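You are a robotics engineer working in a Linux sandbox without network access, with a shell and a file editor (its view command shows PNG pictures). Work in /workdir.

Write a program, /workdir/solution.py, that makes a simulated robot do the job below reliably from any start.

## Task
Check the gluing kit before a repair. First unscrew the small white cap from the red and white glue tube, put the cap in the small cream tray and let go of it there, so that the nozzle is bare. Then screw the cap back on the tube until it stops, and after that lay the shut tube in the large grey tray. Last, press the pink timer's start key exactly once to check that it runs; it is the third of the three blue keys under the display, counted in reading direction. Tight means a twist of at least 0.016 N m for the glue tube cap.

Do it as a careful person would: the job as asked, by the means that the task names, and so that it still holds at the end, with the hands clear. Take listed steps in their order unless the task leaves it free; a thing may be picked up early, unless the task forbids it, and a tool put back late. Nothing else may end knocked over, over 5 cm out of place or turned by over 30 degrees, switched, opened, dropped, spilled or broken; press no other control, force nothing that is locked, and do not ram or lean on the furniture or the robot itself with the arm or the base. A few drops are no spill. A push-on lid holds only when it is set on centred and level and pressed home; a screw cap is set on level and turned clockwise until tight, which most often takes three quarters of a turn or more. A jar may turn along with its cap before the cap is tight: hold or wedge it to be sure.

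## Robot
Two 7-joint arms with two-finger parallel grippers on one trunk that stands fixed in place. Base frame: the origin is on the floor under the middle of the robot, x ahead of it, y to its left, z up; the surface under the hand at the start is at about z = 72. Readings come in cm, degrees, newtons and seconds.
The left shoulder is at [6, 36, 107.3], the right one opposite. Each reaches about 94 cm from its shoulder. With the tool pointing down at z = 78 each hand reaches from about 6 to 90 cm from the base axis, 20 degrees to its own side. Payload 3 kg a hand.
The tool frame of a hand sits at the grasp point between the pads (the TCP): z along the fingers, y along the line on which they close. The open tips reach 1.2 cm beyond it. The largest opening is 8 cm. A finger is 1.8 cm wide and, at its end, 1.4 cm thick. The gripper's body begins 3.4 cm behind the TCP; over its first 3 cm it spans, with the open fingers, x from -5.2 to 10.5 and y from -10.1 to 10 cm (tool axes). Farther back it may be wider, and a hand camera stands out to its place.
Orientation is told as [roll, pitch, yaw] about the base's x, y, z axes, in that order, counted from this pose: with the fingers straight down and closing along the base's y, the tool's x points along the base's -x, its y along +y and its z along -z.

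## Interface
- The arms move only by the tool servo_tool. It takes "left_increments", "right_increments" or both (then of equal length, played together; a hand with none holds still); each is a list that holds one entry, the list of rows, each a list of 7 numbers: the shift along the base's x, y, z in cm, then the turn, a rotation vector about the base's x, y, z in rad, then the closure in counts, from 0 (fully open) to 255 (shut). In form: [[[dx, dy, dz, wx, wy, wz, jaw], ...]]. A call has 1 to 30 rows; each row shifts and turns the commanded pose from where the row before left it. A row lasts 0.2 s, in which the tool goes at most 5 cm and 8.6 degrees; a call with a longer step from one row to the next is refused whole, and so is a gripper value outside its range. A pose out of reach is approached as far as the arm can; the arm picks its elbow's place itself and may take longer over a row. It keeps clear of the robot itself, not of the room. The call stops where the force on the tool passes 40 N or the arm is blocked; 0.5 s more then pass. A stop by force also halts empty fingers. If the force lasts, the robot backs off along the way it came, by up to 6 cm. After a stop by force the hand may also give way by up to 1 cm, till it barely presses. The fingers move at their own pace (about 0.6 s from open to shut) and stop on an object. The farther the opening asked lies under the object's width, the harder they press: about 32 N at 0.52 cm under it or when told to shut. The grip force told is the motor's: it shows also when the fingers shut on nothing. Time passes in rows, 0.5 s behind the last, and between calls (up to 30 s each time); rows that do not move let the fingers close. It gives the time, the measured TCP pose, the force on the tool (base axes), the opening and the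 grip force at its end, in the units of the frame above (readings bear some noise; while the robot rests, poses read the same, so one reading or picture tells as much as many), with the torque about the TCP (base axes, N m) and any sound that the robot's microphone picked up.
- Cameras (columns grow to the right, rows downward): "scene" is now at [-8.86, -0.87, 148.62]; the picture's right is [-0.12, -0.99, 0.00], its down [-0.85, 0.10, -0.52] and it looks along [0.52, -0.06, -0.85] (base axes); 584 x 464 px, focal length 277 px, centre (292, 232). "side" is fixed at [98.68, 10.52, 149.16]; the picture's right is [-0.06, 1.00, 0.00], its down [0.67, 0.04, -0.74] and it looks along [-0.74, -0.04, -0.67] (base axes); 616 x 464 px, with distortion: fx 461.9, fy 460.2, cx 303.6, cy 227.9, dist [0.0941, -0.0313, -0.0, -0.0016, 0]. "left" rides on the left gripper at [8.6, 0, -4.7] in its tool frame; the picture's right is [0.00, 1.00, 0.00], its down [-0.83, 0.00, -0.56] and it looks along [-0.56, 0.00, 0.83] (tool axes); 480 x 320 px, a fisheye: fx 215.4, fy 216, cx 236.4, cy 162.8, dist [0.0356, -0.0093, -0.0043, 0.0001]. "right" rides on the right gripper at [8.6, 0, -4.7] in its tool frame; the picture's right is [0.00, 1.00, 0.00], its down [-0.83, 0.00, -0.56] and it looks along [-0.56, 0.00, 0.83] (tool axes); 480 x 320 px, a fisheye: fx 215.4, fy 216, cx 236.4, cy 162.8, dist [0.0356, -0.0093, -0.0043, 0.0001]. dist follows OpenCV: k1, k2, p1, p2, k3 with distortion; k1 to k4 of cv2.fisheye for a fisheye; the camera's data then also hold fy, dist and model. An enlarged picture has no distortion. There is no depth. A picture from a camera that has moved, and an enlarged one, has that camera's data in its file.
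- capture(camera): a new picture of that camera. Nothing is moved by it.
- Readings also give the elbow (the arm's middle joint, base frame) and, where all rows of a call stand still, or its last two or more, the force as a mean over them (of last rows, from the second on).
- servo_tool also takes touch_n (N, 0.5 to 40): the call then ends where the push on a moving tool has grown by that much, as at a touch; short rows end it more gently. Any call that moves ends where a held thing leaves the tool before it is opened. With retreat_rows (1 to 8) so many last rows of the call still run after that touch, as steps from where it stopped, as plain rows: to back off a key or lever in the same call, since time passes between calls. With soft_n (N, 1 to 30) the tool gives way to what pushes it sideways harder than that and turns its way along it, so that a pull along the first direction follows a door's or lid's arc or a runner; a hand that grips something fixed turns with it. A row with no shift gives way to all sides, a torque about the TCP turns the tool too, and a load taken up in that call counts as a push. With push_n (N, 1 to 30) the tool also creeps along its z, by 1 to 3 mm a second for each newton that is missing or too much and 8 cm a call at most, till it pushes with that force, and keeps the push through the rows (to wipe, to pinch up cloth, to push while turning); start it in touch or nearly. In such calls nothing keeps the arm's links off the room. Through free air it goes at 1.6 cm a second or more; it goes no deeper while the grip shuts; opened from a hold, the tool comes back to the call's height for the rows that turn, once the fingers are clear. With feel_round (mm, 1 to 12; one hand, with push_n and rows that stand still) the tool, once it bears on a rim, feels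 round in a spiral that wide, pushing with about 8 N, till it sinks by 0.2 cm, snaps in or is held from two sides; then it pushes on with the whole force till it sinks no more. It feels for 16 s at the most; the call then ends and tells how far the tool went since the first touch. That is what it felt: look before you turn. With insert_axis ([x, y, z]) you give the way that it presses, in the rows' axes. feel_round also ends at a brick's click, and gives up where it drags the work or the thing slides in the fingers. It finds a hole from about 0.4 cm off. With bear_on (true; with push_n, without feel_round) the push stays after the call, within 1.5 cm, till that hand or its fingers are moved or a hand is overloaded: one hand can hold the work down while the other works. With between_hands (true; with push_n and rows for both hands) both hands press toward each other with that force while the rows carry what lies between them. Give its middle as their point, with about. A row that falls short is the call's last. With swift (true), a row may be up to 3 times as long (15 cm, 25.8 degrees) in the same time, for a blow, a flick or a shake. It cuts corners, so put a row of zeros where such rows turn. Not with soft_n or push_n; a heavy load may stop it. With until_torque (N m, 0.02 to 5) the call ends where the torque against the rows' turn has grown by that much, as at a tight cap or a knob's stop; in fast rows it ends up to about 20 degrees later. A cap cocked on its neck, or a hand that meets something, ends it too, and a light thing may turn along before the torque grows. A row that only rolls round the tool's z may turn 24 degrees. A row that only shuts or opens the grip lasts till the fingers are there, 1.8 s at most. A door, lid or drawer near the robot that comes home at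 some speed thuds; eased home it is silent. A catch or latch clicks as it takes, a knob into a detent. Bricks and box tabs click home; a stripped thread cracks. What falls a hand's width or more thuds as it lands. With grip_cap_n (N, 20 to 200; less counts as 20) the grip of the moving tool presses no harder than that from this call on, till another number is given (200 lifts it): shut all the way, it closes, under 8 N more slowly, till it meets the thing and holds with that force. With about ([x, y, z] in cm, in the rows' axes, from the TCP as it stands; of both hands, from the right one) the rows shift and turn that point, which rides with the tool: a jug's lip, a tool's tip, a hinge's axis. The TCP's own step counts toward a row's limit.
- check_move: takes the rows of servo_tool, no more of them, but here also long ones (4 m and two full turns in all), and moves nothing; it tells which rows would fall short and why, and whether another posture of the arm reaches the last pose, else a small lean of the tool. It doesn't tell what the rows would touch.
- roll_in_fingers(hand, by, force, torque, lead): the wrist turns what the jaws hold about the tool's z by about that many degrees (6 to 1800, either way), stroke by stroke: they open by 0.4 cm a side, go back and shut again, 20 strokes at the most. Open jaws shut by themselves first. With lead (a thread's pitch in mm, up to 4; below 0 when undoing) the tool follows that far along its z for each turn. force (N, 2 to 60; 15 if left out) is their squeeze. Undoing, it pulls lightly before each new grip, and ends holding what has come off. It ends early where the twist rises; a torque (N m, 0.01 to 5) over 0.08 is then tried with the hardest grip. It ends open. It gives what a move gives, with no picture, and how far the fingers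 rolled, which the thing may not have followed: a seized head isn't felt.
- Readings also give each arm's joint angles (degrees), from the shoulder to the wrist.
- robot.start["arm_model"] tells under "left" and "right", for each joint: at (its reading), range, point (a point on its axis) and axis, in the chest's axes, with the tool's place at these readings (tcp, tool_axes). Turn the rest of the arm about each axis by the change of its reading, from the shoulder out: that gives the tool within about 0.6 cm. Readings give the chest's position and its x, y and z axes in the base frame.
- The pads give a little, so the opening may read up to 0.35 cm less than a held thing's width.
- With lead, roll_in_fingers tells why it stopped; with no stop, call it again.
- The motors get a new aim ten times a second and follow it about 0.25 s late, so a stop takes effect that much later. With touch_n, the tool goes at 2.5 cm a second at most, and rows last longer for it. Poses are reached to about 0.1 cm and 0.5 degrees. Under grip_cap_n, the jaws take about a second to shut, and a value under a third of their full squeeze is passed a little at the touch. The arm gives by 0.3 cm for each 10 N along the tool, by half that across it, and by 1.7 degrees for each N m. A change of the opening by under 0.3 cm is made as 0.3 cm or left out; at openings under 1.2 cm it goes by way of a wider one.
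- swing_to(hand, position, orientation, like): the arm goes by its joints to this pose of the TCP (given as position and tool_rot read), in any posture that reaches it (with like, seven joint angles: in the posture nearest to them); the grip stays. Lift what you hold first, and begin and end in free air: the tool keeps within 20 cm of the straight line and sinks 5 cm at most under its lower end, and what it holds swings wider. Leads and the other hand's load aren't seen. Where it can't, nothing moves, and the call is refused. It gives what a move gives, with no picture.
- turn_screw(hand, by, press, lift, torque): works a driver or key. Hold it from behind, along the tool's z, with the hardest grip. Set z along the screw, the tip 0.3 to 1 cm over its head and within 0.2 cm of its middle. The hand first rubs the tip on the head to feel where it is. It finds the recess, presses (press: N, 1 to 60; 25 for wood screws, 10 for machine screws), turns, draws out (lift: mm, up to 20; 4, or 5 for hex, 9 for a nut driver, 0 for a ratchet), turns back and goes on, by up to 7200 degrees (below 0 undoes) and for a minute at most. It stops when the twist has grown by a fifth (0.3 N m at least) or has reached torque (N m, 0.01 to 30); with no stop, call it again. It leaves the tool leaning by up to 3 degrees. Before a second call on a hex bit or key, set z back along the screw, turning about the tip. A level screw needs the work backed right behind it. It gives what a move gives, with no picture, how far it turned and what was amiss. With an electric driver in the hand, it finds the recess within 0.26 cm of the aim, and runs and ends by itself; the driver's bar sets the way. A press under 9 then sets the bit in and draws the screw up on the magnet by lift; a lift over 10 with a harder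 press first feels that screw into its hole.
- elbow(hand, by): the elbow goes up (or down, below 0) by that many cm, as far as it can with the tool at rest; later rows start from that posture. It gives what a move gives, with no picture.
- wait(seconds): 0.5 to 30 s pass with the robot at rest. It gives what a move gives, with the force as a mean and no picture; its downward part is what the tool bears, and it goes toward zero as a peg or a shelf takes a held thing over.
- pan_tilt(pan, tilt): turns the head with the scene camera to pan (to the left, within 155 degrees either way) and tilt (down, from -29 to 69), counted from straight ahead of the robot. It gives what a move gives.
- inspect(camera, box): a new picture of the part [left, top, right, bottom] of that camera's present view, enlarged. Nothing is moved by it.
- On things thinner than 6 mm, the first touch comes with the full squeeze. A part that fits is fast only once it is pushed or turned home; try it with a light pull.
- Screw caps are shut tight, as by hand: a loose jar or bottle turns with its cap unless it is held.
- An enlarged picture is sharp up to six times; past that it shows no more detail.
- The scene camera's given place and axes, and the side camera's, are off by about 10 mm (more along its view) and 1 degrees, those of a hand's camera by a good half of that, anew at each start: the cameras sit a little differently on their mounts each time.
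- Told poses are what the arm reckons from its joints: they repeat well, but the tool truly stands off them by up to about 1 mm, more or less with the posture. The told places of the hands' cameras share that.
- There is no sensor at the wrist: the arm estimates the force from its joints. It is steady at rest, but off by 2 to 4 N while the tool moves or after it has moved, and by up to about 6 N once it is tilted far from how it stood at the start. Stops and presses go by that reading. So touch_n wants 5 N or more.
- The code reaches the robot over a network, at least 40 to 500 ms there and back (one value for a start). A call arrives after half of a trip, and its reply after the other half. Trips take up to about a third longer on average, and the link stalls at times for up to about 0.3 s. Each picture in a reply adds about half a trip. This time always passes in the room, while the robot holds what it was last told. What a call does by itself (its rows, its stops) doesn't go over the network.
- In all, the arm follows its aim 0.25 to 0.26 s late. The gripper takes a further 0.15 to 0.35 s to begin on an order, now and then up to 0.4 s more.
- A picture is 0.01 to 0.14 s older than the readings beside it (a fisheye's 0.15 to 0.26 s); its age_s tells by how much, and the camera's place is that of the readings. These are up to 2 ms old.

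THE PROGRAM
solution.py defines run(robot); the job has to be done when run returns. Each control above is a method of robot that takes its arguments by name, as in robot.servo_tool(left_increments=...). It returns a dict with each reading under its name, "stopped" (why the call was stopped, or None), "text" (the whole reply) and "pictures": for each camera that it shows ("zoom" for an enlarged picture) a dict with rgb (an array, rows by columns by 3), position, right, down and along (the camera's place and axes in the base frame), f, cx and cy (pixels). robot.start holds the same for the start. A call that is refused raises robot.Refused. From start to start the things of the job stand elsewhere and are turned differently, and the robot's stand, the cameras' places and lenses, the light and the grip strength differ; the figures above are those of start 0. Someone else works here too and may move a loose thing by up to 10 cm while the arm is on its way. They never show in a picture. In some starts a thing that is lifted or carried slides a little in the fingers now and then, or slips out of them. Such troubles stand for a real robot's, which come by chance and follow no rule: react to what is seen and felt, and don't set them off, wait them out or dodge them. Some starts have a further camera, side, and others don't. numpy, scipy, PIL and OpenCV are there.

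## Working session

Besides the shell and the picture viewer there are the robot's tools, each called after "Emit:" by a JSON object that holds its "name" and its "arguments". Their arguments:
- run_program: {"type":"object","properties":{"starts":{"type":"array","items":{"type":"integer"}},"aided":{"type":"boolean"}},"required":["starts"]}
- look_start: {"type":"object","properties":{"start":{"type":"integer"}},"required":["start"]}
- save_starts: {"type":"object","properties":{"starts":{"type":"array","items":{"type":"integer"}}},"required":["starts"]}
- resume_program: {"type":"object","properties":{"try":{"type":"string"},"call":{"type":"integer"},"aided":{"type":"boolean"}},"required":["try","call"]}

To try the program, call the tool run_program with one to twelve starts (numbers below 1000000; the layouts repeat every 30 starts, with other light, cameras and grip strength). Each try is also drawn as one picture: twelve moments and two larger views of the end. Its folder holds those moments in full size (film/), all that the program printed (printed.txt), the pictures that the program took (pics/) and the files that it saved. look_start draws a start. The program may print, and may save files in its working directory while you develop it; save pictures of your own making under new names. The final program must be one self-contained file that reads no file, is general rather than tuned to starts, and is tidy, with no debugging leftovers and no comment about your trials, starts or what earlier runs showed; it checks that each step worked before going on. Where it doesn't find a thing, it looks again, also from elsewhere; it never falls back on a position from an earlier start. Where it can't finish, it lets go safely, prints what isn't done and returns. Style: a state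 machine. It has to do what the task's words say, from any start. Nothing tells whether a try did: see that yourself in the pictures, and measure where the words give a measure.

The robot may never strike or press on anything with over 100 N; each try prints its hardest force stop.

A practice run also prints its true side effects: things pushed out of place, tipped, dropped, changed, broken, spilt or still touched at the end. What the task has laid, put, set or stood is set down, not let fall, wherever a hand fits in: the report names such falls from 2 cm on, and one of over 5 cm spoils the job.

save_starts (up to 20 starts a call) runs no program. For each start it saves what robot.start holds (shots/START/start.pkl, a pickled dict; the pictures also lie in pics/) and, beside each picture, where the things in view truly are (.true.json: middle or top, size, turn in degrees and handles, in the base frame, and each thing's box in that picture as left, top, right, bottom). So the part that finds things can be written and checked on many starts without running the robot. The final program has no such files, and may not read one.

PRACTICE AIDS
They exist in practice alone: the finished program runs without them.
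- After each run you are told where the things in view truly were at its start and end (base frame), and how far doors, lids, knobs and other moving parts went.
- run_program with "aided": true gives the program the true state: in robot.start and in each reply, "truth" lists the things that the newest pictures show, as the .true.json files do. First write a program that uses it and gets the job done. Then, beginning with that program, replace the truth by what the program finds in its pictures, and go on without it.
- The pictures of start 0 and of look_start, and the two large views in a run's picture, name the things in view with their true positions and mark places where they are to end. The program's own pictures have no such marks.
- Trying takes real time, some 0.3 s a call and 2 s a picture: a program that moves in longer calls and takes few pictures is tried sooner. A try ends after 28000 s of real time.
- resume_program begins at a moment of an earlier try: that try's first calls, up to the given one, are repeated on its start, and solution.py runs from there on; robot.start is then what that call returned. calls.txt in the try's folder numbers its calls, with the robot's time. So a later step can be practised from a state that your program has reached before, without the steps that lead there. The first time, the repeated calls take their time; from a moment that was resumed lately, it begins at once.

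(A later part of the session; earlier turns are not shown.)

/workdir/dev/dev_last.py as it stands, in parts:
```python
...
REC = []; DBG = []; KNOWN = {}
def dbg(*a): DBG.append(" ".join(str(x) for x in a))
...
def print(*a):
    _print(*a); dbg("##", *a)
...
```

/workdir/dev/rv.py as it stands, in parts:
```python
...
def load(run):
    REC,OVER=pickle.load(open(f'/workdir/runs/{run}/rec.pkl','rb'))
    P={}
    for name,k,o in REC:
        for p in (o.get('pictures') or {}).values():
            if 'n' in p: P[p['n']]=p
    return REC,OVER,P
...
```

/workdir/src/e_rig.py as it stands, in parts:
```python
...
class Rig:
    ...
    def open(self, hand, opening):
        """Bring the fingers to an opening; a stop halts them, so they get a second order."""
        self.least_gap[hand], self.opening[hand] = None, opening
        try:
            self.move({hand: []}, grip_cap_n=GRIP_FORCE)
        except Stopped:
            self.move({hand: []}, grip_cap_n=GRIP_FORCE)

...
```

Emit:
{"name": "resume_program", "arguments": {"try": "026_start106", "call": 65, "aided": true}}

```text
start 106: the program ran to its end; ended at 560 s after 390 calls; force stops 0; side effects: glue tube/cap on the floor; screw tray was pushed out of place; glue tube is still touched; screw tray was dropped, not set down; picture: runs/041_start106/film.png
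truly, at the start (base frame, cm): glue tube middle [43.0, 9.9, 72.8], turned -90.0 degrees; glue tube cap middle [36.8, 9.8, 73.3], turned -90.0 degrees; screw tray top [51.3, -0.1, 72.2], turned -165.0 degrees; scrap tray top [46.3, -20.9, 72.2], turned 89.0 degrees; timer start key middle [55.4, 30.0, 74.3], slid to -0.0 (shut 0.0, open 0.2); timer minute key middle [55.4, 34.0, 74.3], slid to -0.0 (shut 0.0, open 0.2); timer second key middle [55.4, 32.0, 74.3], slid to -0.0 (shut 0.0, open 0.2); pink kitchen timer middle [58.0, 32.0, 74.3], turned -90.0 degrees; test lamp cord middle [73.2, 36.9, 74.7]; scrap tray middle [46.3, -20.9, 74.5], turned 89.0 degrees; screw tray middle [51.3, -0.1, 72.9], turned -165.0 degrees; test lamp plug middle [78.4, 28.0, 76.5], turned -86.0 degrees; soldering iron plug middle [78.8, 23.0, 76.5], turned -86.0 degrees; power strip middle [79.1, 19.2, 73.6], turned -86.0 degrees; test lamp holder middle [77.0, 55.0, 75.1], turned -90.0 degrees; power strip switch middle [79.6, 11.8, 75.4], turned to -0.0 degrees (shut 0.0, open 24.0)
truly, at the end (base frame, cm): glue tube middle [47.6, -48.1, 86.8], turned 165.0 degrees; glue tube cap middle [25.7, 10.2, 0.5], turned -54.0 degrees; scrap tray top [46.3, -20.9, 72.2], turned 89.0 degrees; blue mains tester middle [66.5, -42.6, 72.7], turned -87.0 degrees; scrap tray middle [46.3, -20.9, 74.5], turned 89.0 degrees; blue notebook cover middle [75.5, -26.4, 72.5], turned to -0.0 degrees (shut 0.0, open 180.0); blue notebook middle [75.6, -26.5, 72.2], turned -72.0 degrees; yellow notebook cover middle [78.9, -38.2, 72.8], turned to -0.0 degrees (shut 0.0, open 180.0); yellow notebook middle [78.9, -38.3, 72.5], turned -80.0 degrees; red-ringed circuit board middle [83.5, -5.1,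 72.7], turned -84.0 degrees
truly, parts that move: timer start key slides from 0 (shut) to 2 (open) mm: -0 at the start, -0 to -0 on the way, -0 at the end; timer minute key slides from 0 (shut) to 2 (open) mm: -0 at the start, -0 to -0 on the way, -0 at the end; timer second key slides from 0 (shut) to 2 (open) mm: -0 at the start, -0 to -0 on the way, -0 at the end; power strip switch turns from 0 (shut) to 24 (open) degrees: -0 at the start, -0 to -0 on the way, -0 at the end; blue notebook cover turns from 0 (shut) to 180 (open) degrees: -0 at the start, -0 to -0 on the way, -0 at the end; yellow notebook cover turns from 0 (shut) to 180 (open) degrees: -0 at the start, -0 to -0 on the way, -0 at the end
0 -> UPRIGHT visits 1 6 s
  placed [ 3.1 -0.9] tilt 97 yaw 90
1 -> CROSSWISE visits 1 15 s
  placed [-1.1 -3.1] tilt 97 yaw -13
2 -> CROSSWISE visits 1 18 s
  placed [ 3.1 -3.2] tilt 97 yaw 148
     the fingers could not get round the cap where it lay
     the fingers could not get round the cap where it lay
     the fingers could not get round the cap where it lay
     the fingers could not get round the cap where it lay
     the fingers could not get round the cap where it lay
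     the fingers could not get round the cap where it lay
     the left arm fell short of its aim
     the cap is not to be seen
3 -> LOOSE visits 12 370 s
```

```bash
cd /workdir; d=runs/041_start106; n=$(grep -n "## 2 ->" $d/dbg.txt | cut -d: -f1); sed -n "$n,\$p" $d/dbg.txt | grep -v "   fit" | sed 's/| R.*Mz [-0-9.]*//' | cut -c1-220 | head -130
```

```text
## 2 -> CROSSWISE visits 1 18 s
133 170.3 go<_exp L L [51.28 -0.72 78.  ] y-64 j-4 g 1.29 F [-0.3 -0.3 -1.8]   
134 171.5 shift<_exp L L [51.23 -0.76 74.85] y-64 j-3 g 1.29 F [-0.3  0.2 -0.1]   
135 172.5 open<_exp L L [51.23 -0.76 74.84] y-64 j-3 g 2.58 F [-0.1  0.2 -0.3]   
136 173.3 shift<_exp L L [51.18 -0.77 78.82] y-64 j-4 g 2.58 F [-1.3 -0.7 -0.5]   
137 175.1 open<_exp L L [51.21 -0.78 78.83] y-64 j-4 g 0.0 F [-1.3 -0.6 -0.4]   
138 176.0 go<view_cap L L [51.21 -0.74 80.49] y-64 j-5 g 2.6 F [-1.1 -1.1 -0.7]   
139 pic 19 left look<view_cap tube [47.5, -23.7, 86.8] t1 y169.0  cap [50.8, -1.8, 72.8] t97 y-147.0
140 177.5 spin<view_cap L L [51.24 -0.73 80.5 ] y-124 j-59 g 2.6 F [-0.6 -0.5  0.7]   
141 pic 20 left look<view_cap tube [47.5, -23.7, 86.8] t1 y169.0  cap [50.8, -1.8, 72.8] t97 y-147.0
142 pic 21 left look<look_for tube [47.5, -23.7, 86.8] t1 y169.0  cap [50.8, -1.8, 72.8] t97 y-147.0
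143 180.3 open<_exp L L [51.25 -0.74 80.52] y-124 j-59 g 0.0 F [-0.6 -0.6  0.7]   
144 184.1 go<_exp L L [48.48 -1.35 76.99] y-6 j48 g 0.0 F [-0.7 -1.5 -0.6]   
145 186.0 go<_exp L L [48.49 -1.31 73.63] y-7 j49 g 0.0 F [-0.8  0.3 -0.9]   
146 188.6 go<_exp L L [53.64 -1.89 73.59] y-7 j45 g 0.0 F [-0.1 -0.1  0.6]   
147 189.8 shift<_exp L L [53.1  -1.83 78.55] y-7 j44 g 0.0 F [-0.4 -1.6 -0.1]   
148 pic 22 left _truth_cap<_exp tube [47.5, -23.7, 86.8] t1 y169.0  cap [55.1, -2.9, 72.8] t97 y166.0
##   placed [ 3.1 -3.2] tilt 97 yaw 148
149 191.3 shift<rise L L [53.08 -1.83 89.97] y-6 j40 g 2.6 F [-0.1 -0.9 -1. ]   
150 192.9 go<find_cap L L [52.83 -1.56 93.04] y20 j64 g 2.6 F [-0.3 -2.   0.3]   
151 pic 23 left look<find_cap tube [47.5, -23.7, 86.8] t1 y169.0  cap [55.1, -2.9, 72.8] t97 y166.0
152 194.6 go<find_cap L L [58.32 -1.32 84.07] y10 j54 g 2.6 F [ 0.5 -1.2  1.6]   
153 195.6 go<view_cap L L [58.27 -1.38 80.48] y10 j55 g 2.6 F [-0.2 -0.6  0. ]   
154 pic 24 left look<view_cap tube [47.5, -23.7, 86.8] t1 y169.0  cap [55.1, -2.9, 72.8] t97 y166.0
155 197.1 spin<view_cap L L [58.32 -1.39 80.47] y-50 j1 g 2.6 F [ 0.4 -1.2 -0.2]   
156 pic 25 left look<view_cap tube [47.5, -23.7, 86.8] t1 y169.0  cap [55.1, -2.9, 72.8] t97 y166.0
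157 pic 26 left look<look_for tube [47.5, -23.7, 86.8] t1 y169.0  cap [55.1, -2.9, 72.8] t97 y166.0
158 199.8 open<drag L L [58.33 -1.41 80.5 ] y-50 j2 g 0.02 F [ 0.4 -1.2 -0.2]   
159 203.2 go<drag L L [55.95 -0.91 77.14] y-165 j-99 g 0.02 F [-0.5 -2.   0.5]   
160 205.0 go<drag L L [55.92 -0.92 75.15] y-165 j-98 g 0.02 F [ 0.1 -1.6 -0. ]   
161 206.1 shift<lower_until_borne L L [55.93 -0.95 74.99] y-165 j-97 g 0.02 F [-0.1 -1.4  0.3]   
162 207.3 shift<lower_until_borne L L [55.94 -0.94 74.84] y-165 j-97 g 0.02 F [ 0.  -1.5  0.1]   
163 208.5 shift<lower_until_borne L L [55.98 -0.94 74.7 ] y-165 j-97 g 0.02 F [-0.1 -1.5  0.2]   
164 209.6 shift<lower_until_borne L L [55.99 -0.94 74.67] y-165 j-97 g 0.0 F [-1.  -0.5  4.1]   
165 211.4 drag<drag_cap_clear L L [53.53 -1.01 74.67] y-165 j-94 g 0.02 F [ 1.  -0.9  3.8]   
166 212.5 shift<drag L L [53.39 -0.92 78.41] y-165 j-96 g 0.02 F [-0.8 -1.4  1.1]   
167 214.0 go<view_cap L L [53.59 -2.65 80.53] y-165 j-97 g 2.62 F [ 0.3 -1.7  0.3]   
168 pic 27 left look<view_cap tube [47.5, -23.7, 86.8] t1 y169.0  cap [52.5, -3.0, 72.8] t97 y164.0
169 215.6 spin<view_cap L L [53.63 -2.7  80.52] y135 j-152 g 2.62 F [-0.5 -0.8  1.4]   
170 pic 28 left look<view_cap tube [47.5, -23.7, 86.8] t1 y169.0  cap [52.5, -3.0, 72.8] t97 y164.0
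171 217.2 go<make_room R L [53.62 -2.69 80.52] y135 j-152 g 2.62 F [-0.3 -0.9  1.4]   
172 218.6 shift<rise L L [53.55 -2.64 89.99] y135 j-156 g 2.62 F [ 0.6 -0.9 -0.6]   
173 224.9 go<find_cap L L [55.58 -2.68 92.98] y5 j52 g 2.62 F [-1.1 -0.6 -0.1]   
174 pic 29 left look<find_cap tube [47.5, -25.4, 86.8] t1 y168.0  cap [52.5, -3.0, 72.8] t97 y164.0
175 226.7 go<find_cap L L [52.59 -2.09 84.03] y10 j62 g 2.62 F [ 0.7 -1.1 -0.1]   
176 227.6 go<view_cap L L [52.66 -2.11 80.46] y10 j63 g 2.62 F [ 0.3 -1.7  0.6]   
177 pic 30 left look<view_cap tube [47.5, -25.4, 86.8] t1 y168.0  cap [52.5, -3.0, 72.8] t97 y164.0
178 229.1 spin<view_cap L L [52.64 -2.05 80.53] y-50 j10 g 2.62 F [-0.9 -0.2  0.3]   
179 pic 31 left look<view_cap tube [47.5, -25.4, 86.8] t1 y168.0  cap [52.5, -3.0, 72.8] t97 y164.0
180 pic 32 left look<look_for tube [47.5, -25.4, 86.8] t1 y168.0  cap [52.5, -3.0, 72.8] t97 y164.0
##      the fingers could not get round the cap where it lay
181 232.0 open<drag L L [52.63 -2.07 80.54] y-50 j10 g 0.06 F [-0.8 -0.2  0.3]   
182 235.3 go<drag L L [53.42 -1.   77.15] y-165 j-93 g 0.06 F [0.1 0.2 0.8]   
183 237.1 go<drag L L [53.36 -1.05 75.09] y-165 j-92 g 0.06 F [ 0.  -0.5 -0.1]   
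184 238.3 shift<lower_until_borne L L [53.33 -1.03 75.01] y-165 j-92 g 0.06 F [-0.2 -0.4 -0.1]   
185 239.5 shift<lower_until_borne L L [53.34 -1.04 74.86] y-165 j-92 g 0.06 F [-0.  -0.4 -0.2]   
186 240.6 shift<lower_until_borne L L [53.36 -1.06 74.68] y-165 j-92 g 0.08 F [-0.2 -0.1  0.4]   
187 241.8 shift<lower_until_borne L L [53.36 -1.07 74.67] y-165 j-92 g 0.06 F [-0.7  0.2  2.6]   
188 243.6 drag<drag_cap_clear L L [50.95 -1.05 74.67] y-165 j-89 g 0.08 F [ 1.7 -0.8  3.8]   
189 244.5 shift<drag L L [50.85 -0.99 78.46] y-165 j-91 g 0.06 F [1.2 1.1 0.1]   
190 246.0 go<view_cap L L [51.04 -2.76 80.56] y-165 j-92 g 2.56 F [0.3 0.3 0.8]   
191 pic 33 left look<view_cap tube [47.5, -25.4, 86.7] t1 y168.0  cap [50.0, -3.1, 72.8] t97 y164.0
192 247.5 spin<view_cap L L [51.06 -2.8  80.56] y135 j-148 g 2.56 F [-1.1 -0.3  0.1]   
193 pic 34 left look<view_cap tube [47.5, -25.3, 86.7] t1 y168.0  cap [50.0, -3.1, 72.8] t97 y164.0
194 249.3 go<view_cap L L [49.98 -3.01 80.52] y135 j-147 g 2.56 F [-0.1  0.2  0. ]   
195 pic 35 left look<view_cap tube [47.5, -25.4, 86.7] t1 y168.0  cap [50.0, -3.1, 72.8] t97 y164.0
196 250.8 spin<view_cap L L [49.99 -2.97 80.54] y75 j-204 g 2.56 F [-0.9 -0.3 -0.8]   
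197 pic 36 left look<view_cap tube [47.5, -25.4, 86.7] t1 y168.0  cap [50.0, -3.1, 72.8] t97 y164.0
198 pic 37 left look<look_for tube [47.5, -25.4, 86.8] t1 y168.0  cap [50.0, -3.1, 72.8] t97 y164.0
##      the fingers could not get round the cap where it lay
199 253.1 open<drag L L [49.98 -2.98 80.54] y75 j-204 g 0.0 F [-0.8 -0.3 -0.9]   
200 259.3 go<drag L L [50.76 -2.56 77.05] y-60 j5 g 0.0 F [-1.  -0.8  0.1]   
201 261.1 go<drag L L [50.74 -2.6  75.04] y-60 j7 g 0.0 F [-1.   0.1 -0. ]   
202 262.2 shift<lower_until_borne L L [50.73 -2.58 74.91] y-60 j7 g 0.0 F [-0.6  0.  -0.2]   
203 263.4 shift<lower_until_borne L L [50.76 -2.57 74.76] y-60 j7 g 0.0 F [-0.6  0.   0. ]   
204 264.6 shift<lower_until_borne L L [50.76 -2.59 74.69] y-60 j7 g 0.0 F [-1.1  0.9  3.1]   
205 266.5 drag<drag_cap_clear L L [48.65 -1.44 74.67] y-60 j9 g 0.0 F [ 0.8 -1.   2.8]   
206 267.5 shift<drag L L [48.54 -1.33 78.44] y-60 j6 g 0.0 F [ 0.1 -0.7 -0.6]   
207 269.0 go<view_cap L L [48.65 -2.1  80.48] y-60 j5 g 2.6 F [-0.2  0.  -0.6]   
208 pic 38 left look<view_cap tube [47.5, -25.4, 86.7] t1 y168.0  cap [47.7, -2.1, 72.8] t97 y161.0
209 270.5 spin<view_cap L L [48.73 -2.13 80.52] y-120 j-48 g 2.6 F [ 0.5 -0.3 -0.5]   
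210 pic 39 left look<view_cap tube [47.5, -25.3, 86.7] t1 y168.0  cap [47.7, -2.1, 72.8] t97 y161.0
211 pic 40 left look<look_for tube [47.5, -25.3, 86.7] t1 y168.0  cap [47.7, -2.1, 72.8] t97 y161.0
##      the fingers could not get round the cap where it lay
212 273.4 open<drag L L [48.73 -2.13 80.53] y-120 j-48 g 0.0 F [ 0.6 -0.3 -0.5]   
213 275.3 go<drag L L [49.08 -0.86 77.1 ] y-75 j-7 g 0.0 F [ 0.9 -0.6  0.2]   
214 277.1 go<drag L L [49.07 -0.86 75.09] y-75 j-6 g 0.0 F [ 0.1 -0.4 -0. ]   
215 278.2 shift<lower_until_borne L L [49.06 -0.87 74.99] y-75 j-6 g 0.0 F [ 0.2 -0.5 -0.2]   
216 279.4 shift<lower_until_borne L L [49.06 -0.84 74.8 ] y-75 j-6 g 0.0 F [-0.2 -0.6  0.3]   
217 280.6 shift<lower_until_borne L L [49.06 -0.87 74.71] y-75 j-6 g 0.0 F [-0.3 -0.6  0.2]   
218 281.8 shift<lower_until_borne L L [49.13 -0.84 74.68] y-75 j-5 g 0.0 F [-0.6 -0.1  4.2]   
219 283.7 drag<drag_cap_clear L L [46.98  0.31 74.67] y-75 j-3 g 0.0 F [ 1.1 -2.7  6.1]   
220 284.7 shift<drag L L [46.82  0.43 78.41] y-75 j-6 g 0.0 F [ 0.1 -1.  -0.3]   
221 285.7 go<view_cap L L [46.49 -1.1  80.53] y-75 j-6 g 2.6 F [-0.6 -1.2 -0.8]   
222 pic 41 left look<view_cap tube [47.5, -25.4, 86.7] t1 y168.0  cap [45.3, -0.9, 72.8] t97 y159.0
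223 287.2 spin<view_cap L L [46.48 -1.07 80.49] y-135 j-60 g 2.6 F [ 0.1 -0.7 -1.7]   
224 pic 42 left look<view_cap tube [47.5, -25.4, 86.7] t1 y168.0  cap [45.3, -0.9, 72.8] t97 y159.0
225 pic 43 left look<look_for tube [47.5, -25.4, 86.7] t1 y168.0  cap [45.3, -0.9, 72.8] t97 y159.0
##      the fingers could not get round the cap where it lay
226 290.0 open<drag L L [46.48 -1.11 80.5 ] y-135 j-60 g 0.0 F [ 0.2 -0.9 -1.6]   
227 292.2 go<drag L L [46.76 -0.01 77.15] y-75 j-4 g 0.0 F [-0.2 -1.4 -0.3]   
228 293.9 go<drag L L [46.8  -0.01 75.11] y-75 j-3 g 0.0 F [ 0.4 -0.4  0.6]   
229 295.1 shift<lower_until_borne L L [46.81 -0.02 75.02] y-75 j-2 g 0.0 F [ 0.7 -0.2  0.9]   
230 296.3 shift<lower_until_borne L L [46.81  0.   74.87] y-75 j-2 g 0.0 F [ 0.6 -0.4  1.2]   
231 297.4 shift<lower_until_borne L L [46.82  0.   74.72] y-75 j-2 g 0.0 F [ 0.5 -0.3  1.3]   
232 298.6 shift<lower_until_borne L L [46.83  0.   74.68] y-75 j-2 g 0.0 F [-0.   0.2  4. ]   
233 300.6 drag<drag_cap_clear L L [44.72  1.15 74.67] y-75 j-0 g 0.0 F [ 2.6 -1.3  4.1]   
234 301.6 shift<drag L L [44.64  1.29 78.45] y-75 j-4 g 0.0 F [ 0.1  0.2 -0.2]   
235 303.0 go<view_cap L L [44.11  0.09 80.51] y-75 j-5 g 2.6 F [ 0.1 -0.1  0.9]   
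236 pic 44 left look<view_cap tube [47.5, -25.4, 86.7] t1 y168.0  cap [43.0, 0.1, 72.8] t97 y158.0
237 304.5 spin<view_cap L L [44.16  0.1  80.51] y-135 j-58 g 2.6 F [ 0.5 -0.7  0.1]   
238 pic 45 left look<view_cap tube [47.5, -25.4, 86.7] t1 y168.0  cap [43.0, 0.1, 72.8] t97 y158.0
239 pic 46 left look<look_for tube [47.5, -25.3, 86.7] t1 y168.0  cap [43.0, 0.1, 72.8] t97 y158.0
##      the fingers could not get round the cap where it lay
240 307.2 open<drag L L [44.15  0.1  80.51] y-135 j-58 g 0.0 F [ 0.5 -0.7  0.2]   
241 309.4 go<drag L L [44.5   0.97 77.09] y-75 j-2 g 0.0 F [ 1.1 -0.5  0.4]   
242 311.2 go<drag L L [44.5   1.03 75.04] y-75 j-0 g 0.0 F [ 0.3 -0.1  0.8]   
243 312.4 shift<lower_until_borne L L [44.52  1.02 74.96] y-75 j-0 g 0.0 F [ 0.5 -0.3  0.8]   
244 313.5 shift<lower_until_borne L L [44.53  1.   74.76] y-75 j-0 g 0.0 F [ 0.4 -0.6  0.7]   
245 314.7 shift<lower_until_borne L L [44.52  1.   74.68] y-75 j-0 g 0.0 F [ 0.3 -0.4  1.8]   
246 315.9 shift<lower_until_borne L L [44.53  1.   74.67] y-75 j-0 g 0.0 F [-0.6  0.6  6.1]   
247 317.8 drag<drag_cap_clear L L [42.49  2.12 74.69] y-75 j2 g 0.0 F [ 3.4 -1.8  7.3]   
248 318.8 shift<drag L L [42.3   2.29 78.35] y-75 j-2 g 0.0 F [-0.2 -0.6 -0.2]   
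249 320.2 go<view_cap L L [41.85  1.03 80.49] y-75 j-3 g 2.6 F [-0.6 -0.5  0.4]   
250 pic 47 left look<view_cap tube [47.5, -25.4, 86.7] t1 y168.0  cap [40.8, 1.2, 72.8] t97 y157.0
251 321.7 spin<view_cap L L [41.83  0.99 80.53] y-135 j-56 g 2.6 F [ 0.8 -1.4 -0.3]   
252 pic 48 left look<view_cap tube [47.5, -25.4, 86.7] t1 y168.0  cap [40.8, 1.2, 72.8] t97 y157.0
253 pic 49 left look<look_for tube [47.5, -25.4, 86.7] t1 y168.0  cap [40.8, 1.2, 72.8] t97 y157.0
##      the fingers could not get round the cap where it lay
254 324.7 open<drag L L [41.84  1.02 80.52] y-135 j-56 g 0.0 F [ 0.8 -0.9 -0.4]   
```

View /workdir/runs/041_start106/film.png

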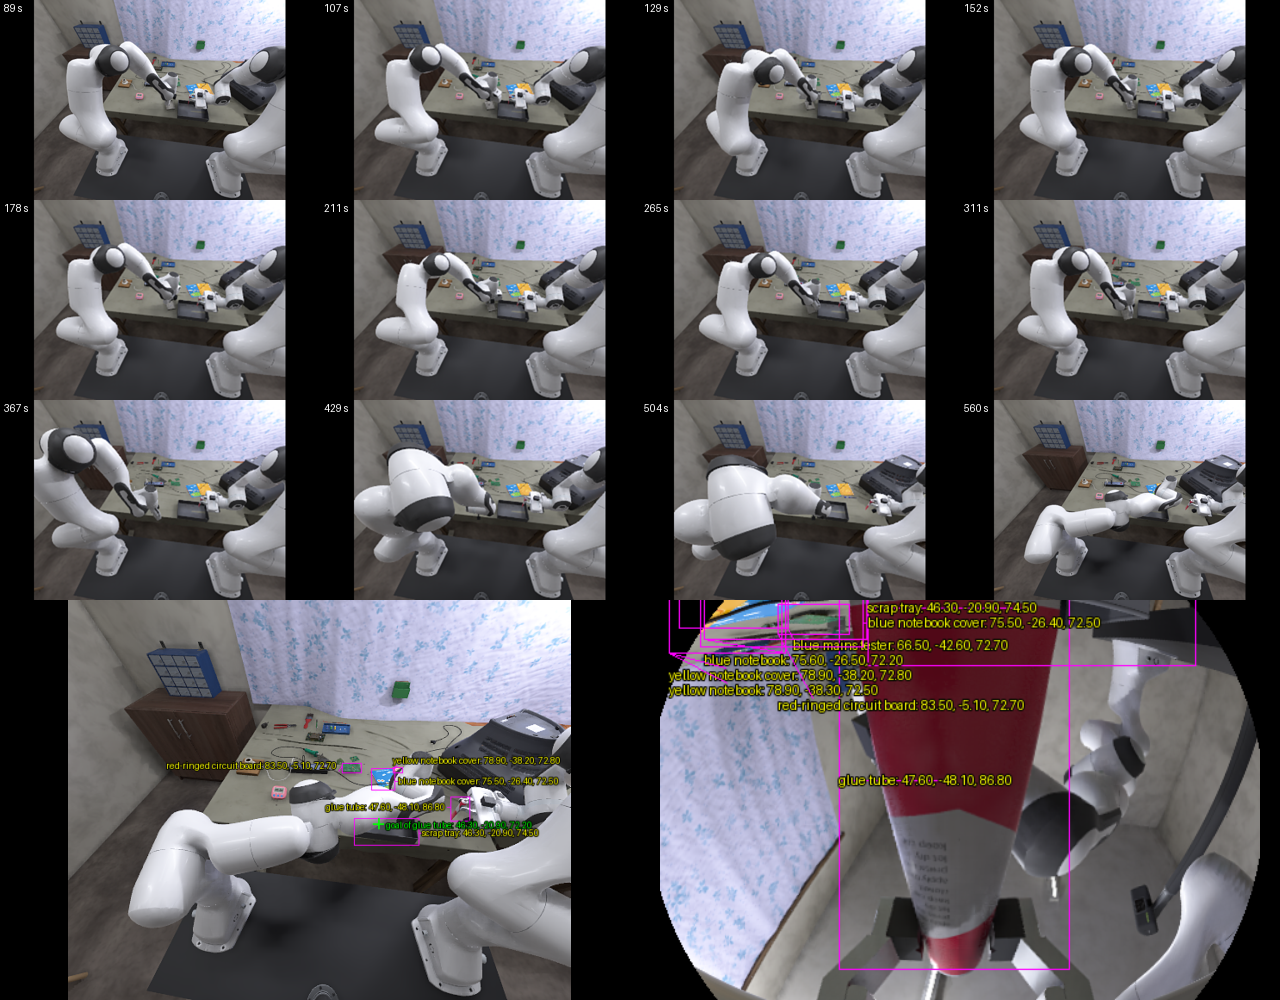

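```bash
cd /workdir; cat > dev/rel.py <<'E'
import sys, pickle, numpy as np, glob
for run in sys.argv[1:]:
    d=glob.glob(f'/workdir/runs/{run}*')[0]; REC,_=pickle.load(open(d+'/rec.pkl','rb')); last=None
    lines={}
    for l in open(d+'/dbg.txt'):
        w=l.split()
        if w and w[0].isdigit() and len(w)>2: lines[int(w[0])]=w[2] if w[1]!='pic' else 'pic'+w[2]
    first=min(lines); acts=[]
    for i,(name,k,o) in enumerate(REC[1:]):
        who=lines.get(first+i,'')
        if who.startswith(('drag<','open<grasp','go<_exp')): acts.append(who.split('<')[0]+('(exp)' if '_exp' in who else ''))
        t={x['name']:x for x in o.get('truth') or [] if 'centre' in x}
        if name in('inspect','capture') and 'glue tube cap' in t and 'screw tray' in t:
            c,tr=t['glue tube cap'],t['screw tray']; a=np.radians(tr['yaw']); R=np.array([[np.cos(a),-np.sin(a)],[np.sin(a),np.cos(a)]])
            rel=R.T@(np.array(c['centre'][:2])-tr['centre'][:2]); s=f"tray {tr['centre'][:2]} {tr['yaw']:.0f} cap rel {rel.round(1)} yaw {(c['yaw']-tr['yaw']+180)%360-180:.0f} tilt {c.get('tilt')}"
            if s!=last and acts: print(run,first+i,who,sorted(set(acts)),s); acts=[]
            last=s
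E
python3 dev/rel.py 039 040 041 | cut -c1-150
```

```text
039 77 pic1 ['go(exp)', 'open'] tray [51.3, -0.1] -165 cap rel [-0.1 -0.3] yaw -107 tilt 0
039 85 pic3 ['go(exp)'] tray [51.3, -0.1] -165 cap rel [-0.2 -0.3] yaw -108 tilt 0
039 106 pic8 ['go(exp)', 'open'] tray [51.3, -0.1] -165 cap rel [ 0.  -0.3] yaw 133 tilt 0
039 114 pic10 ['go(exp)'] tray [51.3, -0.1] -165 cap rel [-3.1  1.6] yaw -96 tilt 97
039 133 pic14 ['drag'] tray [51.3, -0.1] -165 cap rel [-1.8  1.3] yaw -98 tilt 97
039 146 pic16 ['drag'] tray [51.4, -0.1] -165 cap rel [0.4 0.7] yaw -98 tilt 97
039 156 pic19 ['open'] tray [51.4, -0.1] -165 cap rel [-0.   0.7] yaw -90 tilt 94
039 186 pic25 ['open'] tray [51.4, -0.1] -165 cap rel [0.1 0.8] yaw -90 tilt 96
039 212 pic31 ['open'] tray [51.4, -0.1] -165 cap rel [0.1 0.7] yaw -90 tilt 95
039 249 pic39 ['go(exp)', 'open'] tray [51.4, -0.2] -164 cap rel [ 0.  -0.3] yaw -114 tilt 96
040 77 pic1 ['go(exp)', 'open'] tray [51.3, -0.1] -165 cap rel [-0.2  0.1] yaw -162 tilt 0
040 85 pic3 ['go(exp)'] tray [51.3, -0.1] -165 cap rel [-3.7 -0.6] yaw 69 tilt 97
040 106 pic8 ['go(exp)', 'open'] tray [51.3, -0.3] -164 cap rel [-0.8 -0.3] yaw -180 tilt 97
040 116 pic10 ['go(exp)'] tray [51.2, -0.9] -164 cap rel [-0.8 -0.3] yaw 179 tilt 97
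040 136 pic15 ['go(exp)', 'open'] tray [51.4, -0.9] -165 cap rel [-1.2 -0.6] yaw -165 tilt 97
040 146 pic17 ['go(exp)'] tray [52.2, -1.2] -165 cap rel [-1.2 -0.5] yaw -165 tilt 97
040 168 pic22 ['go(exp)', 'open'] tray [51.9, -0.6] -167 cap rel [ 1.4 -1.6] yaw 100 tilt 97
040 178 pic24 ['go(exp)'] tray [52.3, -0.8] -167 cap rel [ 1.5 -1.7] yaw 100 tilt 97
040 202 pic31 ['open'] tray [52.3, -0.8] -167 cap rel [ 0.8 -0.2] yaw 92 tilt 96
040 228 pic36 ['go(exp)', 'open'] tray [52.3, -1.1] -167 cap rel [ 0.6 -1.2] yaw 96 tilt 97
040 238 pic38 ['go(exp)'] tray [53.4, -1.2] -168 cap rel [ 0.4 -1.2] yaw 79 tilt 97
040 264 pic45 ['go(exp)', 'open'] tray [53.4, -1.2] -168 cap rel [-0.8 -1. ] yaw -109 tilt 97
040 274 pic47 ['go(exp)'] tray [53.9, -1.6] -168 cap rel [-0.8 -1. ] yaw -110 tilt 97
040 301 pic52 ['drag', 'open'] tray [54.0, -1.7] -168 cap rel [ 1.4 -1.5] yaw -110 tilt 97
040 313 pic55 ['open'] tray [54.0, -1.7] -168 cap rel [ 1.2 -0.2] yaw -89 tilt 96
040 339 pic60 ['go(exp)', 'open'] tray [54.0, -1.7] -168 cap rel [-1.8  1. ] yaw 31 tilt 97
040 349 pic62 ['go(exp)'] tray [53.8, -1.3] -168 cap rel [-1.8  1. ] yaw 31 tilt 97
040 367 pic67 ['open'] tray [53.8, -1.3] -168 cap rel [-0.4  1.4] yaw 63 tilt 97
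040 395 pic72 ['go(exp)', 'open'] tray [53.8, -1.3] -168 cap rel [-1.2  1.8] yaw -6 tilt 97
040 405 pic74 ['go(exp)'] tray [52.9, -1.1] -168 cap rel [-1.1  1.8] yaw -6 tilt 97
040 431 pic81 ['go(exp)', 'open'] tray [52.9, -1.1] -168 cap rel [-1.9  0.5] yaw 75 tilt 97
040 439 pic83 ['go(exp)'] tray [54.9, -1.8] -167 cap rel [-3.6  2.3] yaw 77 tilt 97
040 465 pic88 ['drag', 'open'] tray [56.7, -3.6] -174 cap rel [-3.6  2.2] yaw 84 tilt 97
040 478 pic90 ['drag'] tray [59.1, -4.5] 179 cap rel [-3.5  2.1] yaw 90 tilt 97
040 500 pic93 ['drag', 'open'] tray [60.7, -5.3] 175 cap rel [-3.6  2.2] yaw 96 tilt 97
040 521 pic96 ['drag', 'open'] tray [60.6, -6.4] 176 cap rel [-3.6  2.3] yaw 93 tilt 97
040 551 pic102 ['drag', 'open'] tray [60.5, -6.4] 177 cap rel [-3.4  2.3] yaw 89 tilt 97
040 570 pic105 ['drag', 'open'] tray [60.6, -6.3] 176 cap rel [-3.6  2.3] yaw 89 tilt 97
040 592 pic108 ['drag', 'open'] tray [60.6, -6.6] 176 cap rel [-3.6  2.4] yaw 92 tilt 97
040 615 pic112 ['drag', 'open'] tray [60.5, -6.8] 177 cap rel [-3.3  2.4] yaw 90 tilt 97
040 634 pic115 ['drag', 'open'] tray [60.6, -6.8] 176 cap rel [-3.6  2.5] yaw 91 tilt 97
041 77 pic1 ['go(exp)', 'open'] tray [51.3, -0.1] -165 cap rel [-0.1 -0.3] yaw -164 tilt 0
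041 86 pic4 ['go(exp)'] tray [51.3, -0.1] -165 cap rel [-3.3  0.6] yaw -89 tilt 97
041 108 pic10 ['go(exp)', 'open'] tray [51.3, -0.2] -165 cap rel [0.6 1. ] yaw 164 tilt 97
041 117 pic13 ['go(exp)'] tray [51.2, -0.9] -162 cap rel [0.9 2. ] yaw 164 tilt 97
041 139 pic19 ['go(exp)', 'open'] tray [51.4, -0.9] -162 cap rel [0.8 0.7] yaw 15 tilt 97
041 148 pic22 ['go(exp)'] tray [52.1, -1.5] -159 cap rel [-2.3  2.4] yaw -35 tilt 97
041 168 pic27 ['drag'] tray [49.6, -1.6] -159 cap rel [-2.2  2.3] yaw -37 tilt 97
041 191 pic33 ['drag'] tray [47.1, -1.6] -159 cap rel [-2.2  2.4] yaw -37 tilt 97
041 208 pic38 ['drag'] tray [45.0, -0.5] -160 cap rel [-2.   2.4] yaw -39 tilt 97
041 222 pic41 ['drag'] tray [42.8, 0.7] -160 cap rel [-1.8  2.4] yaw -41 tilt 97
041 236 pic44 ['drag'] tray [40.6, 1.9] -160 cap rel [-1.6  2.5] yaw -42 tilt 97
041 250 pic47 ['drag'] tray [38.4, 3.0] -159 cap rel [-1.6  2.5] yaw -44 tilt 97
```

```bash
cd /workdir; cat src/c_shapes.py; cat dev/rv.py | head -30
```

```text
MOUNT = pose((8.6, 0, -4.7), frame((-0.5625, 0, 0.8268), Y))    # a hand's camera in its tool frame
MOUNT_SPREAD = (0.3, 0.3, 0.7, 0.35, 0.35, 0.35)


def fingers_shape(gap):
    """The black pads and grey shanks of a hand, in its tool frame."""
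    finger = np.vstack([
        line((0.89, 0.05, 1.0), (0.89, 0.95, 1.0), 6, Z, DARK),
        line((0.89, 0.95, 1.0), (0.89, 0.95, -0.5), 8, Y, DARK),
        line((0.89, 1.44, 1.0), (0.89, 1.45, -0.5), 6),
        line((0.89, 0.05, -0.5), (0.89, 0.95, -0.5), 4),
        line((-0.89, 0.05, -0.5), (-0.89, 0.81, -0.5), 5, -Z, DARK),
        line((0.89, 0.95, -0.5), (-0.89, 0.81, -0.5), 6, Y, DARK),
        line((-0.89, 0.05, -0.5), (-0.89, 0.05, 1.0), 6, -Y, DARK),
        line((0.89, 1.55, -0.5), (0.89, 2.6, -2.05), 8),
        line((-0.89, 0.77, -0.5), (-0.89, 1.6, -2.05), 8)])
    finger[:, 1] += gap / 2
    both = np.vstack([finger, finger * [1, -1, 1, 1, -1, 1, 1, -1, 1, 1, 1, 1]])
    return lambda eye: both


# The tube's frame lies on the top of its neck, with z along the nozzle and y along the
# crimp.  The cap's frame lies in its mouth, with z toward its tip.
TUBE_LENGTH = 12.2      # from the top of the neck to the end of the crimp
CAP_LENGTH = 3.125
CAP_HOME = -0.62        # the height of the mouth of a tight cap


def sight_radius(rows, eye, height):
    """How far from the z axis the lines of sight to some edge points pass a height."""
    points = rows[:, :3]
    share = (height - points[:, 2:]) / (eye[2] - points[:, 2:])
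    return np.linalg.norm((points + share * (eye - points))[:, :2], axis=1)


def cap_shape(eye):
    skirt = flanks(eye, (0, 0.67, 0.67), (1.0, 0.67, 0.67), 6)
    tip = (12, (-180, 180)) if eye[2] > CAP_LENGTH else (6, (-85, 85))
    snout = np.vstack([flanks(eye, (1.7, 0.43, 0.43), (CAP_LENGTH, 0.34, 0.34), 8),
                       arc(eye, CAP_LENGTH, 0.34, *tip)])
    if eye[2] > -1:
        return np.vstack([skirt, snout, arc(eye, 0, 0.67, 10, (-85, 85))])
    bore = arc(eye, 1.65, 0.28, 14, colour=DARK)
    return np.vstack([skirt, snout[sight_radius(snout, eye, 1.0) > 0.7], mouth_shape(eye),
                      bore[sight_radius(bore, eye, 0) < 0.47]])


def mouth_shape(eye):
    return np.vstack([arc(eye, 0, 0.67, 18), arc(eye, 0, 0.505, 18, colour=DARK)])


def past_shoulder(shape, height):
    """What shows of a shape over the tube, whose shoulder is at a height in the shape's frame."""
    def visible(eye):
        rows = shape(eye)
        return rows if eye[2] > height else rows[sight_radius(rows, eye, height) > 1.25]
    return visible


def tight_cap_shape(eye):
    rows = cap_shape(eye - CAP_HOME * Z)
    rows[:, 2] += CAP_HOME
    return rows


def nozzle_shape(eye):
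    return np.vstack([arc(eye, -0.62, 0.46, 8, (-80, 80)), arc(eye, 0, 0.46, 8, (100, 260)),
                      flanks(eye, (-0.62, 0.46, 0.46), (0, 0.46, 0.46), 3),
                      flanks(eye, (0.4, 0.17, 0.17), (1.8, 0.075, 0.075), 8)])


def tube_shape(eye, gripped=False):
    """The body and shoulder of the tube, which is narrower in a grip."""
    narrow, shoulder = (0.865, (1.13, 1.095)) if gripped else (1.0, (1.2, 1.2))
    crimp, tail = (-11.95, 0.07, 1.98 * narrow), (-8, 0.46, 1.7 * narrow)
    label, top = np.array((-4.6, 0.79, 1.45 * narrow)), np.array((-1.2, *shoulder))
    oval = np.array([*shoulder, 1] * 2 + [1] * 6)
    far_side = (80, 280) if eye[2] > 3 else (-70, 70)
    return np.vstack([flanks(eye, crimp, tail, 8, RED), flanks(eye, tail, label, 7),
                      flanks(eye, label, (label + top) / 2, 4),
                      flanks(eye, (label + top) / 2, top, 6, RED),
                      line((0, -crimp[2], crimp[0]), (0, crimp[2], crimp[0]), 8, -Z, RED),
                      arc(eye, -1.2, 1, 16, (-75, 75), Z, RED) * oval,
                      arc(eye, -1.03, 1, 16, far_side) * oval])


def gripped_tube_shape(eye):
    return tube_shape(eye, gripped=True)


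def rectangle(length, width, height, count, colour=ANY_EDGE):
    corners = np.array([(1, 1), (-1, 1), (-1, -1), (1, -1), (1, 1)]) * (length / 2, width / 2)
    corners = np.c_[corners, np.full(5, height)]
    return np.vstack([line(a, b, count, unit((a + b) * (1, 1, 0)), colour)
                      for a, b in zip(corners, corners[1:])])


def tray_shape(length, width, height, colour=ANY_EDGE):
    """The rim of a tray and, for each wall, the foot that can be seen."""
    rim, inner_rim, foot, inner_foot = (
        rectangle(length - less, width - less, z, 9, tint) for less, z, tint in
        ((0, height, colour), (1, height, ANY_EDGE), (0, 0, colour), (1, 0.3, ANY_EDGE)))

    def shape(eye):
        facing = ((eye - foot[:, :3]) * foot[:, 6:9]).sum(axis=1) > 0
        return np.vstack([rim[~facing], inner_foot[~facing], inner_rim, foot[facing]])
    return shape


# The timer's frame lies on its middle key, with x up its face and z out of it.
TIMER_SLOPE = 26.0
START_KEY = np.array([0, -2.0, 0])
DISPLAY = np.array([3.12, 0, -0.22])


def timer_shape(eye):
    parts = [(arc(eye, -0.05, 0.61, 10, colour=BLUE), (0, y, 0)) for y in (-2, 0, 2)]
    parts += [(rectangle(2.5, 5.0, 0, 6, BLUE), DISPLAY),
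              (np.vstack([line((0, y, -0.6), (4, y, -0.6), 8, np.sign(y) * Y, RED)
                          for y in (-3.85, 3.85)]), (0, 0, 0))]
    return np.vstack([rows + np.r_[place, np.zeros(9)] for rows, place in parts])

# usage: rv.py RUN fit|pic n n n ...  -> v/r.png
import sys,pickle,cv2,numpy as np
sys.path.insert(0,'/workdir/dev')
def load(run):
    REC,OVER=pickle.load(open(f'/workdir/runs/{run}/rec.pkl','rb'))
    P={}
    for name,k,o in REC:
        for p in (o.get('pictures') or {}).values():
            if 'n' in p: P[p['n']]=p
    return REC,OVER,P
def tile(ims,cols,size):
    out=[]
    for im in ims:
        s=size/max(im.shape[:2]);im=cv2.resize(im,None,fx=s,fy=s,interpolation=cv2.INTER_AREA if s<1 else cv2.INTER_CUBIC)
        c=np.zeros((size,size,3),np.uint8);c[:im.shape[0],:im.shape[1]]=im[:size,:size];out.append(c)
    while len(out)%cols: out.append(np.zeros((size,size,3),np.uint8))
    return np.vstack([np.hstack(out[i:i+cols]) for i in range(0,len(out),cols)])
if __name__=='__main__':
    ims=[];run=None;mode='pic'
    for a in sys.argv[1:]:
        if '_start' in a: REC,OVER,P=load(a);run=a;continue
        if a in('fit','pic'): mode=a;continue
        n=int(a)
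        if mode=='pic':
            im=P[n]['rgb'][:,:,::-1].copy();cv2.putText(im,f'{run[-8:]} p{n}',(4,16),0,.55,(0,255,255),2);ims.append(im)
        else:
            who,sh,items=OVER[n];d={}
            for k,uv in items:
                im=d.setdefault(k,P[k]['rgb'][:,:,::-1].copy())
                for u,v in uv:
```

```bash
cd /workdir; python3 dev/rv.py 041_start106 pic 24 25 26 27 28 32 2>&1 | tail -3
```

```text
(no output)
```

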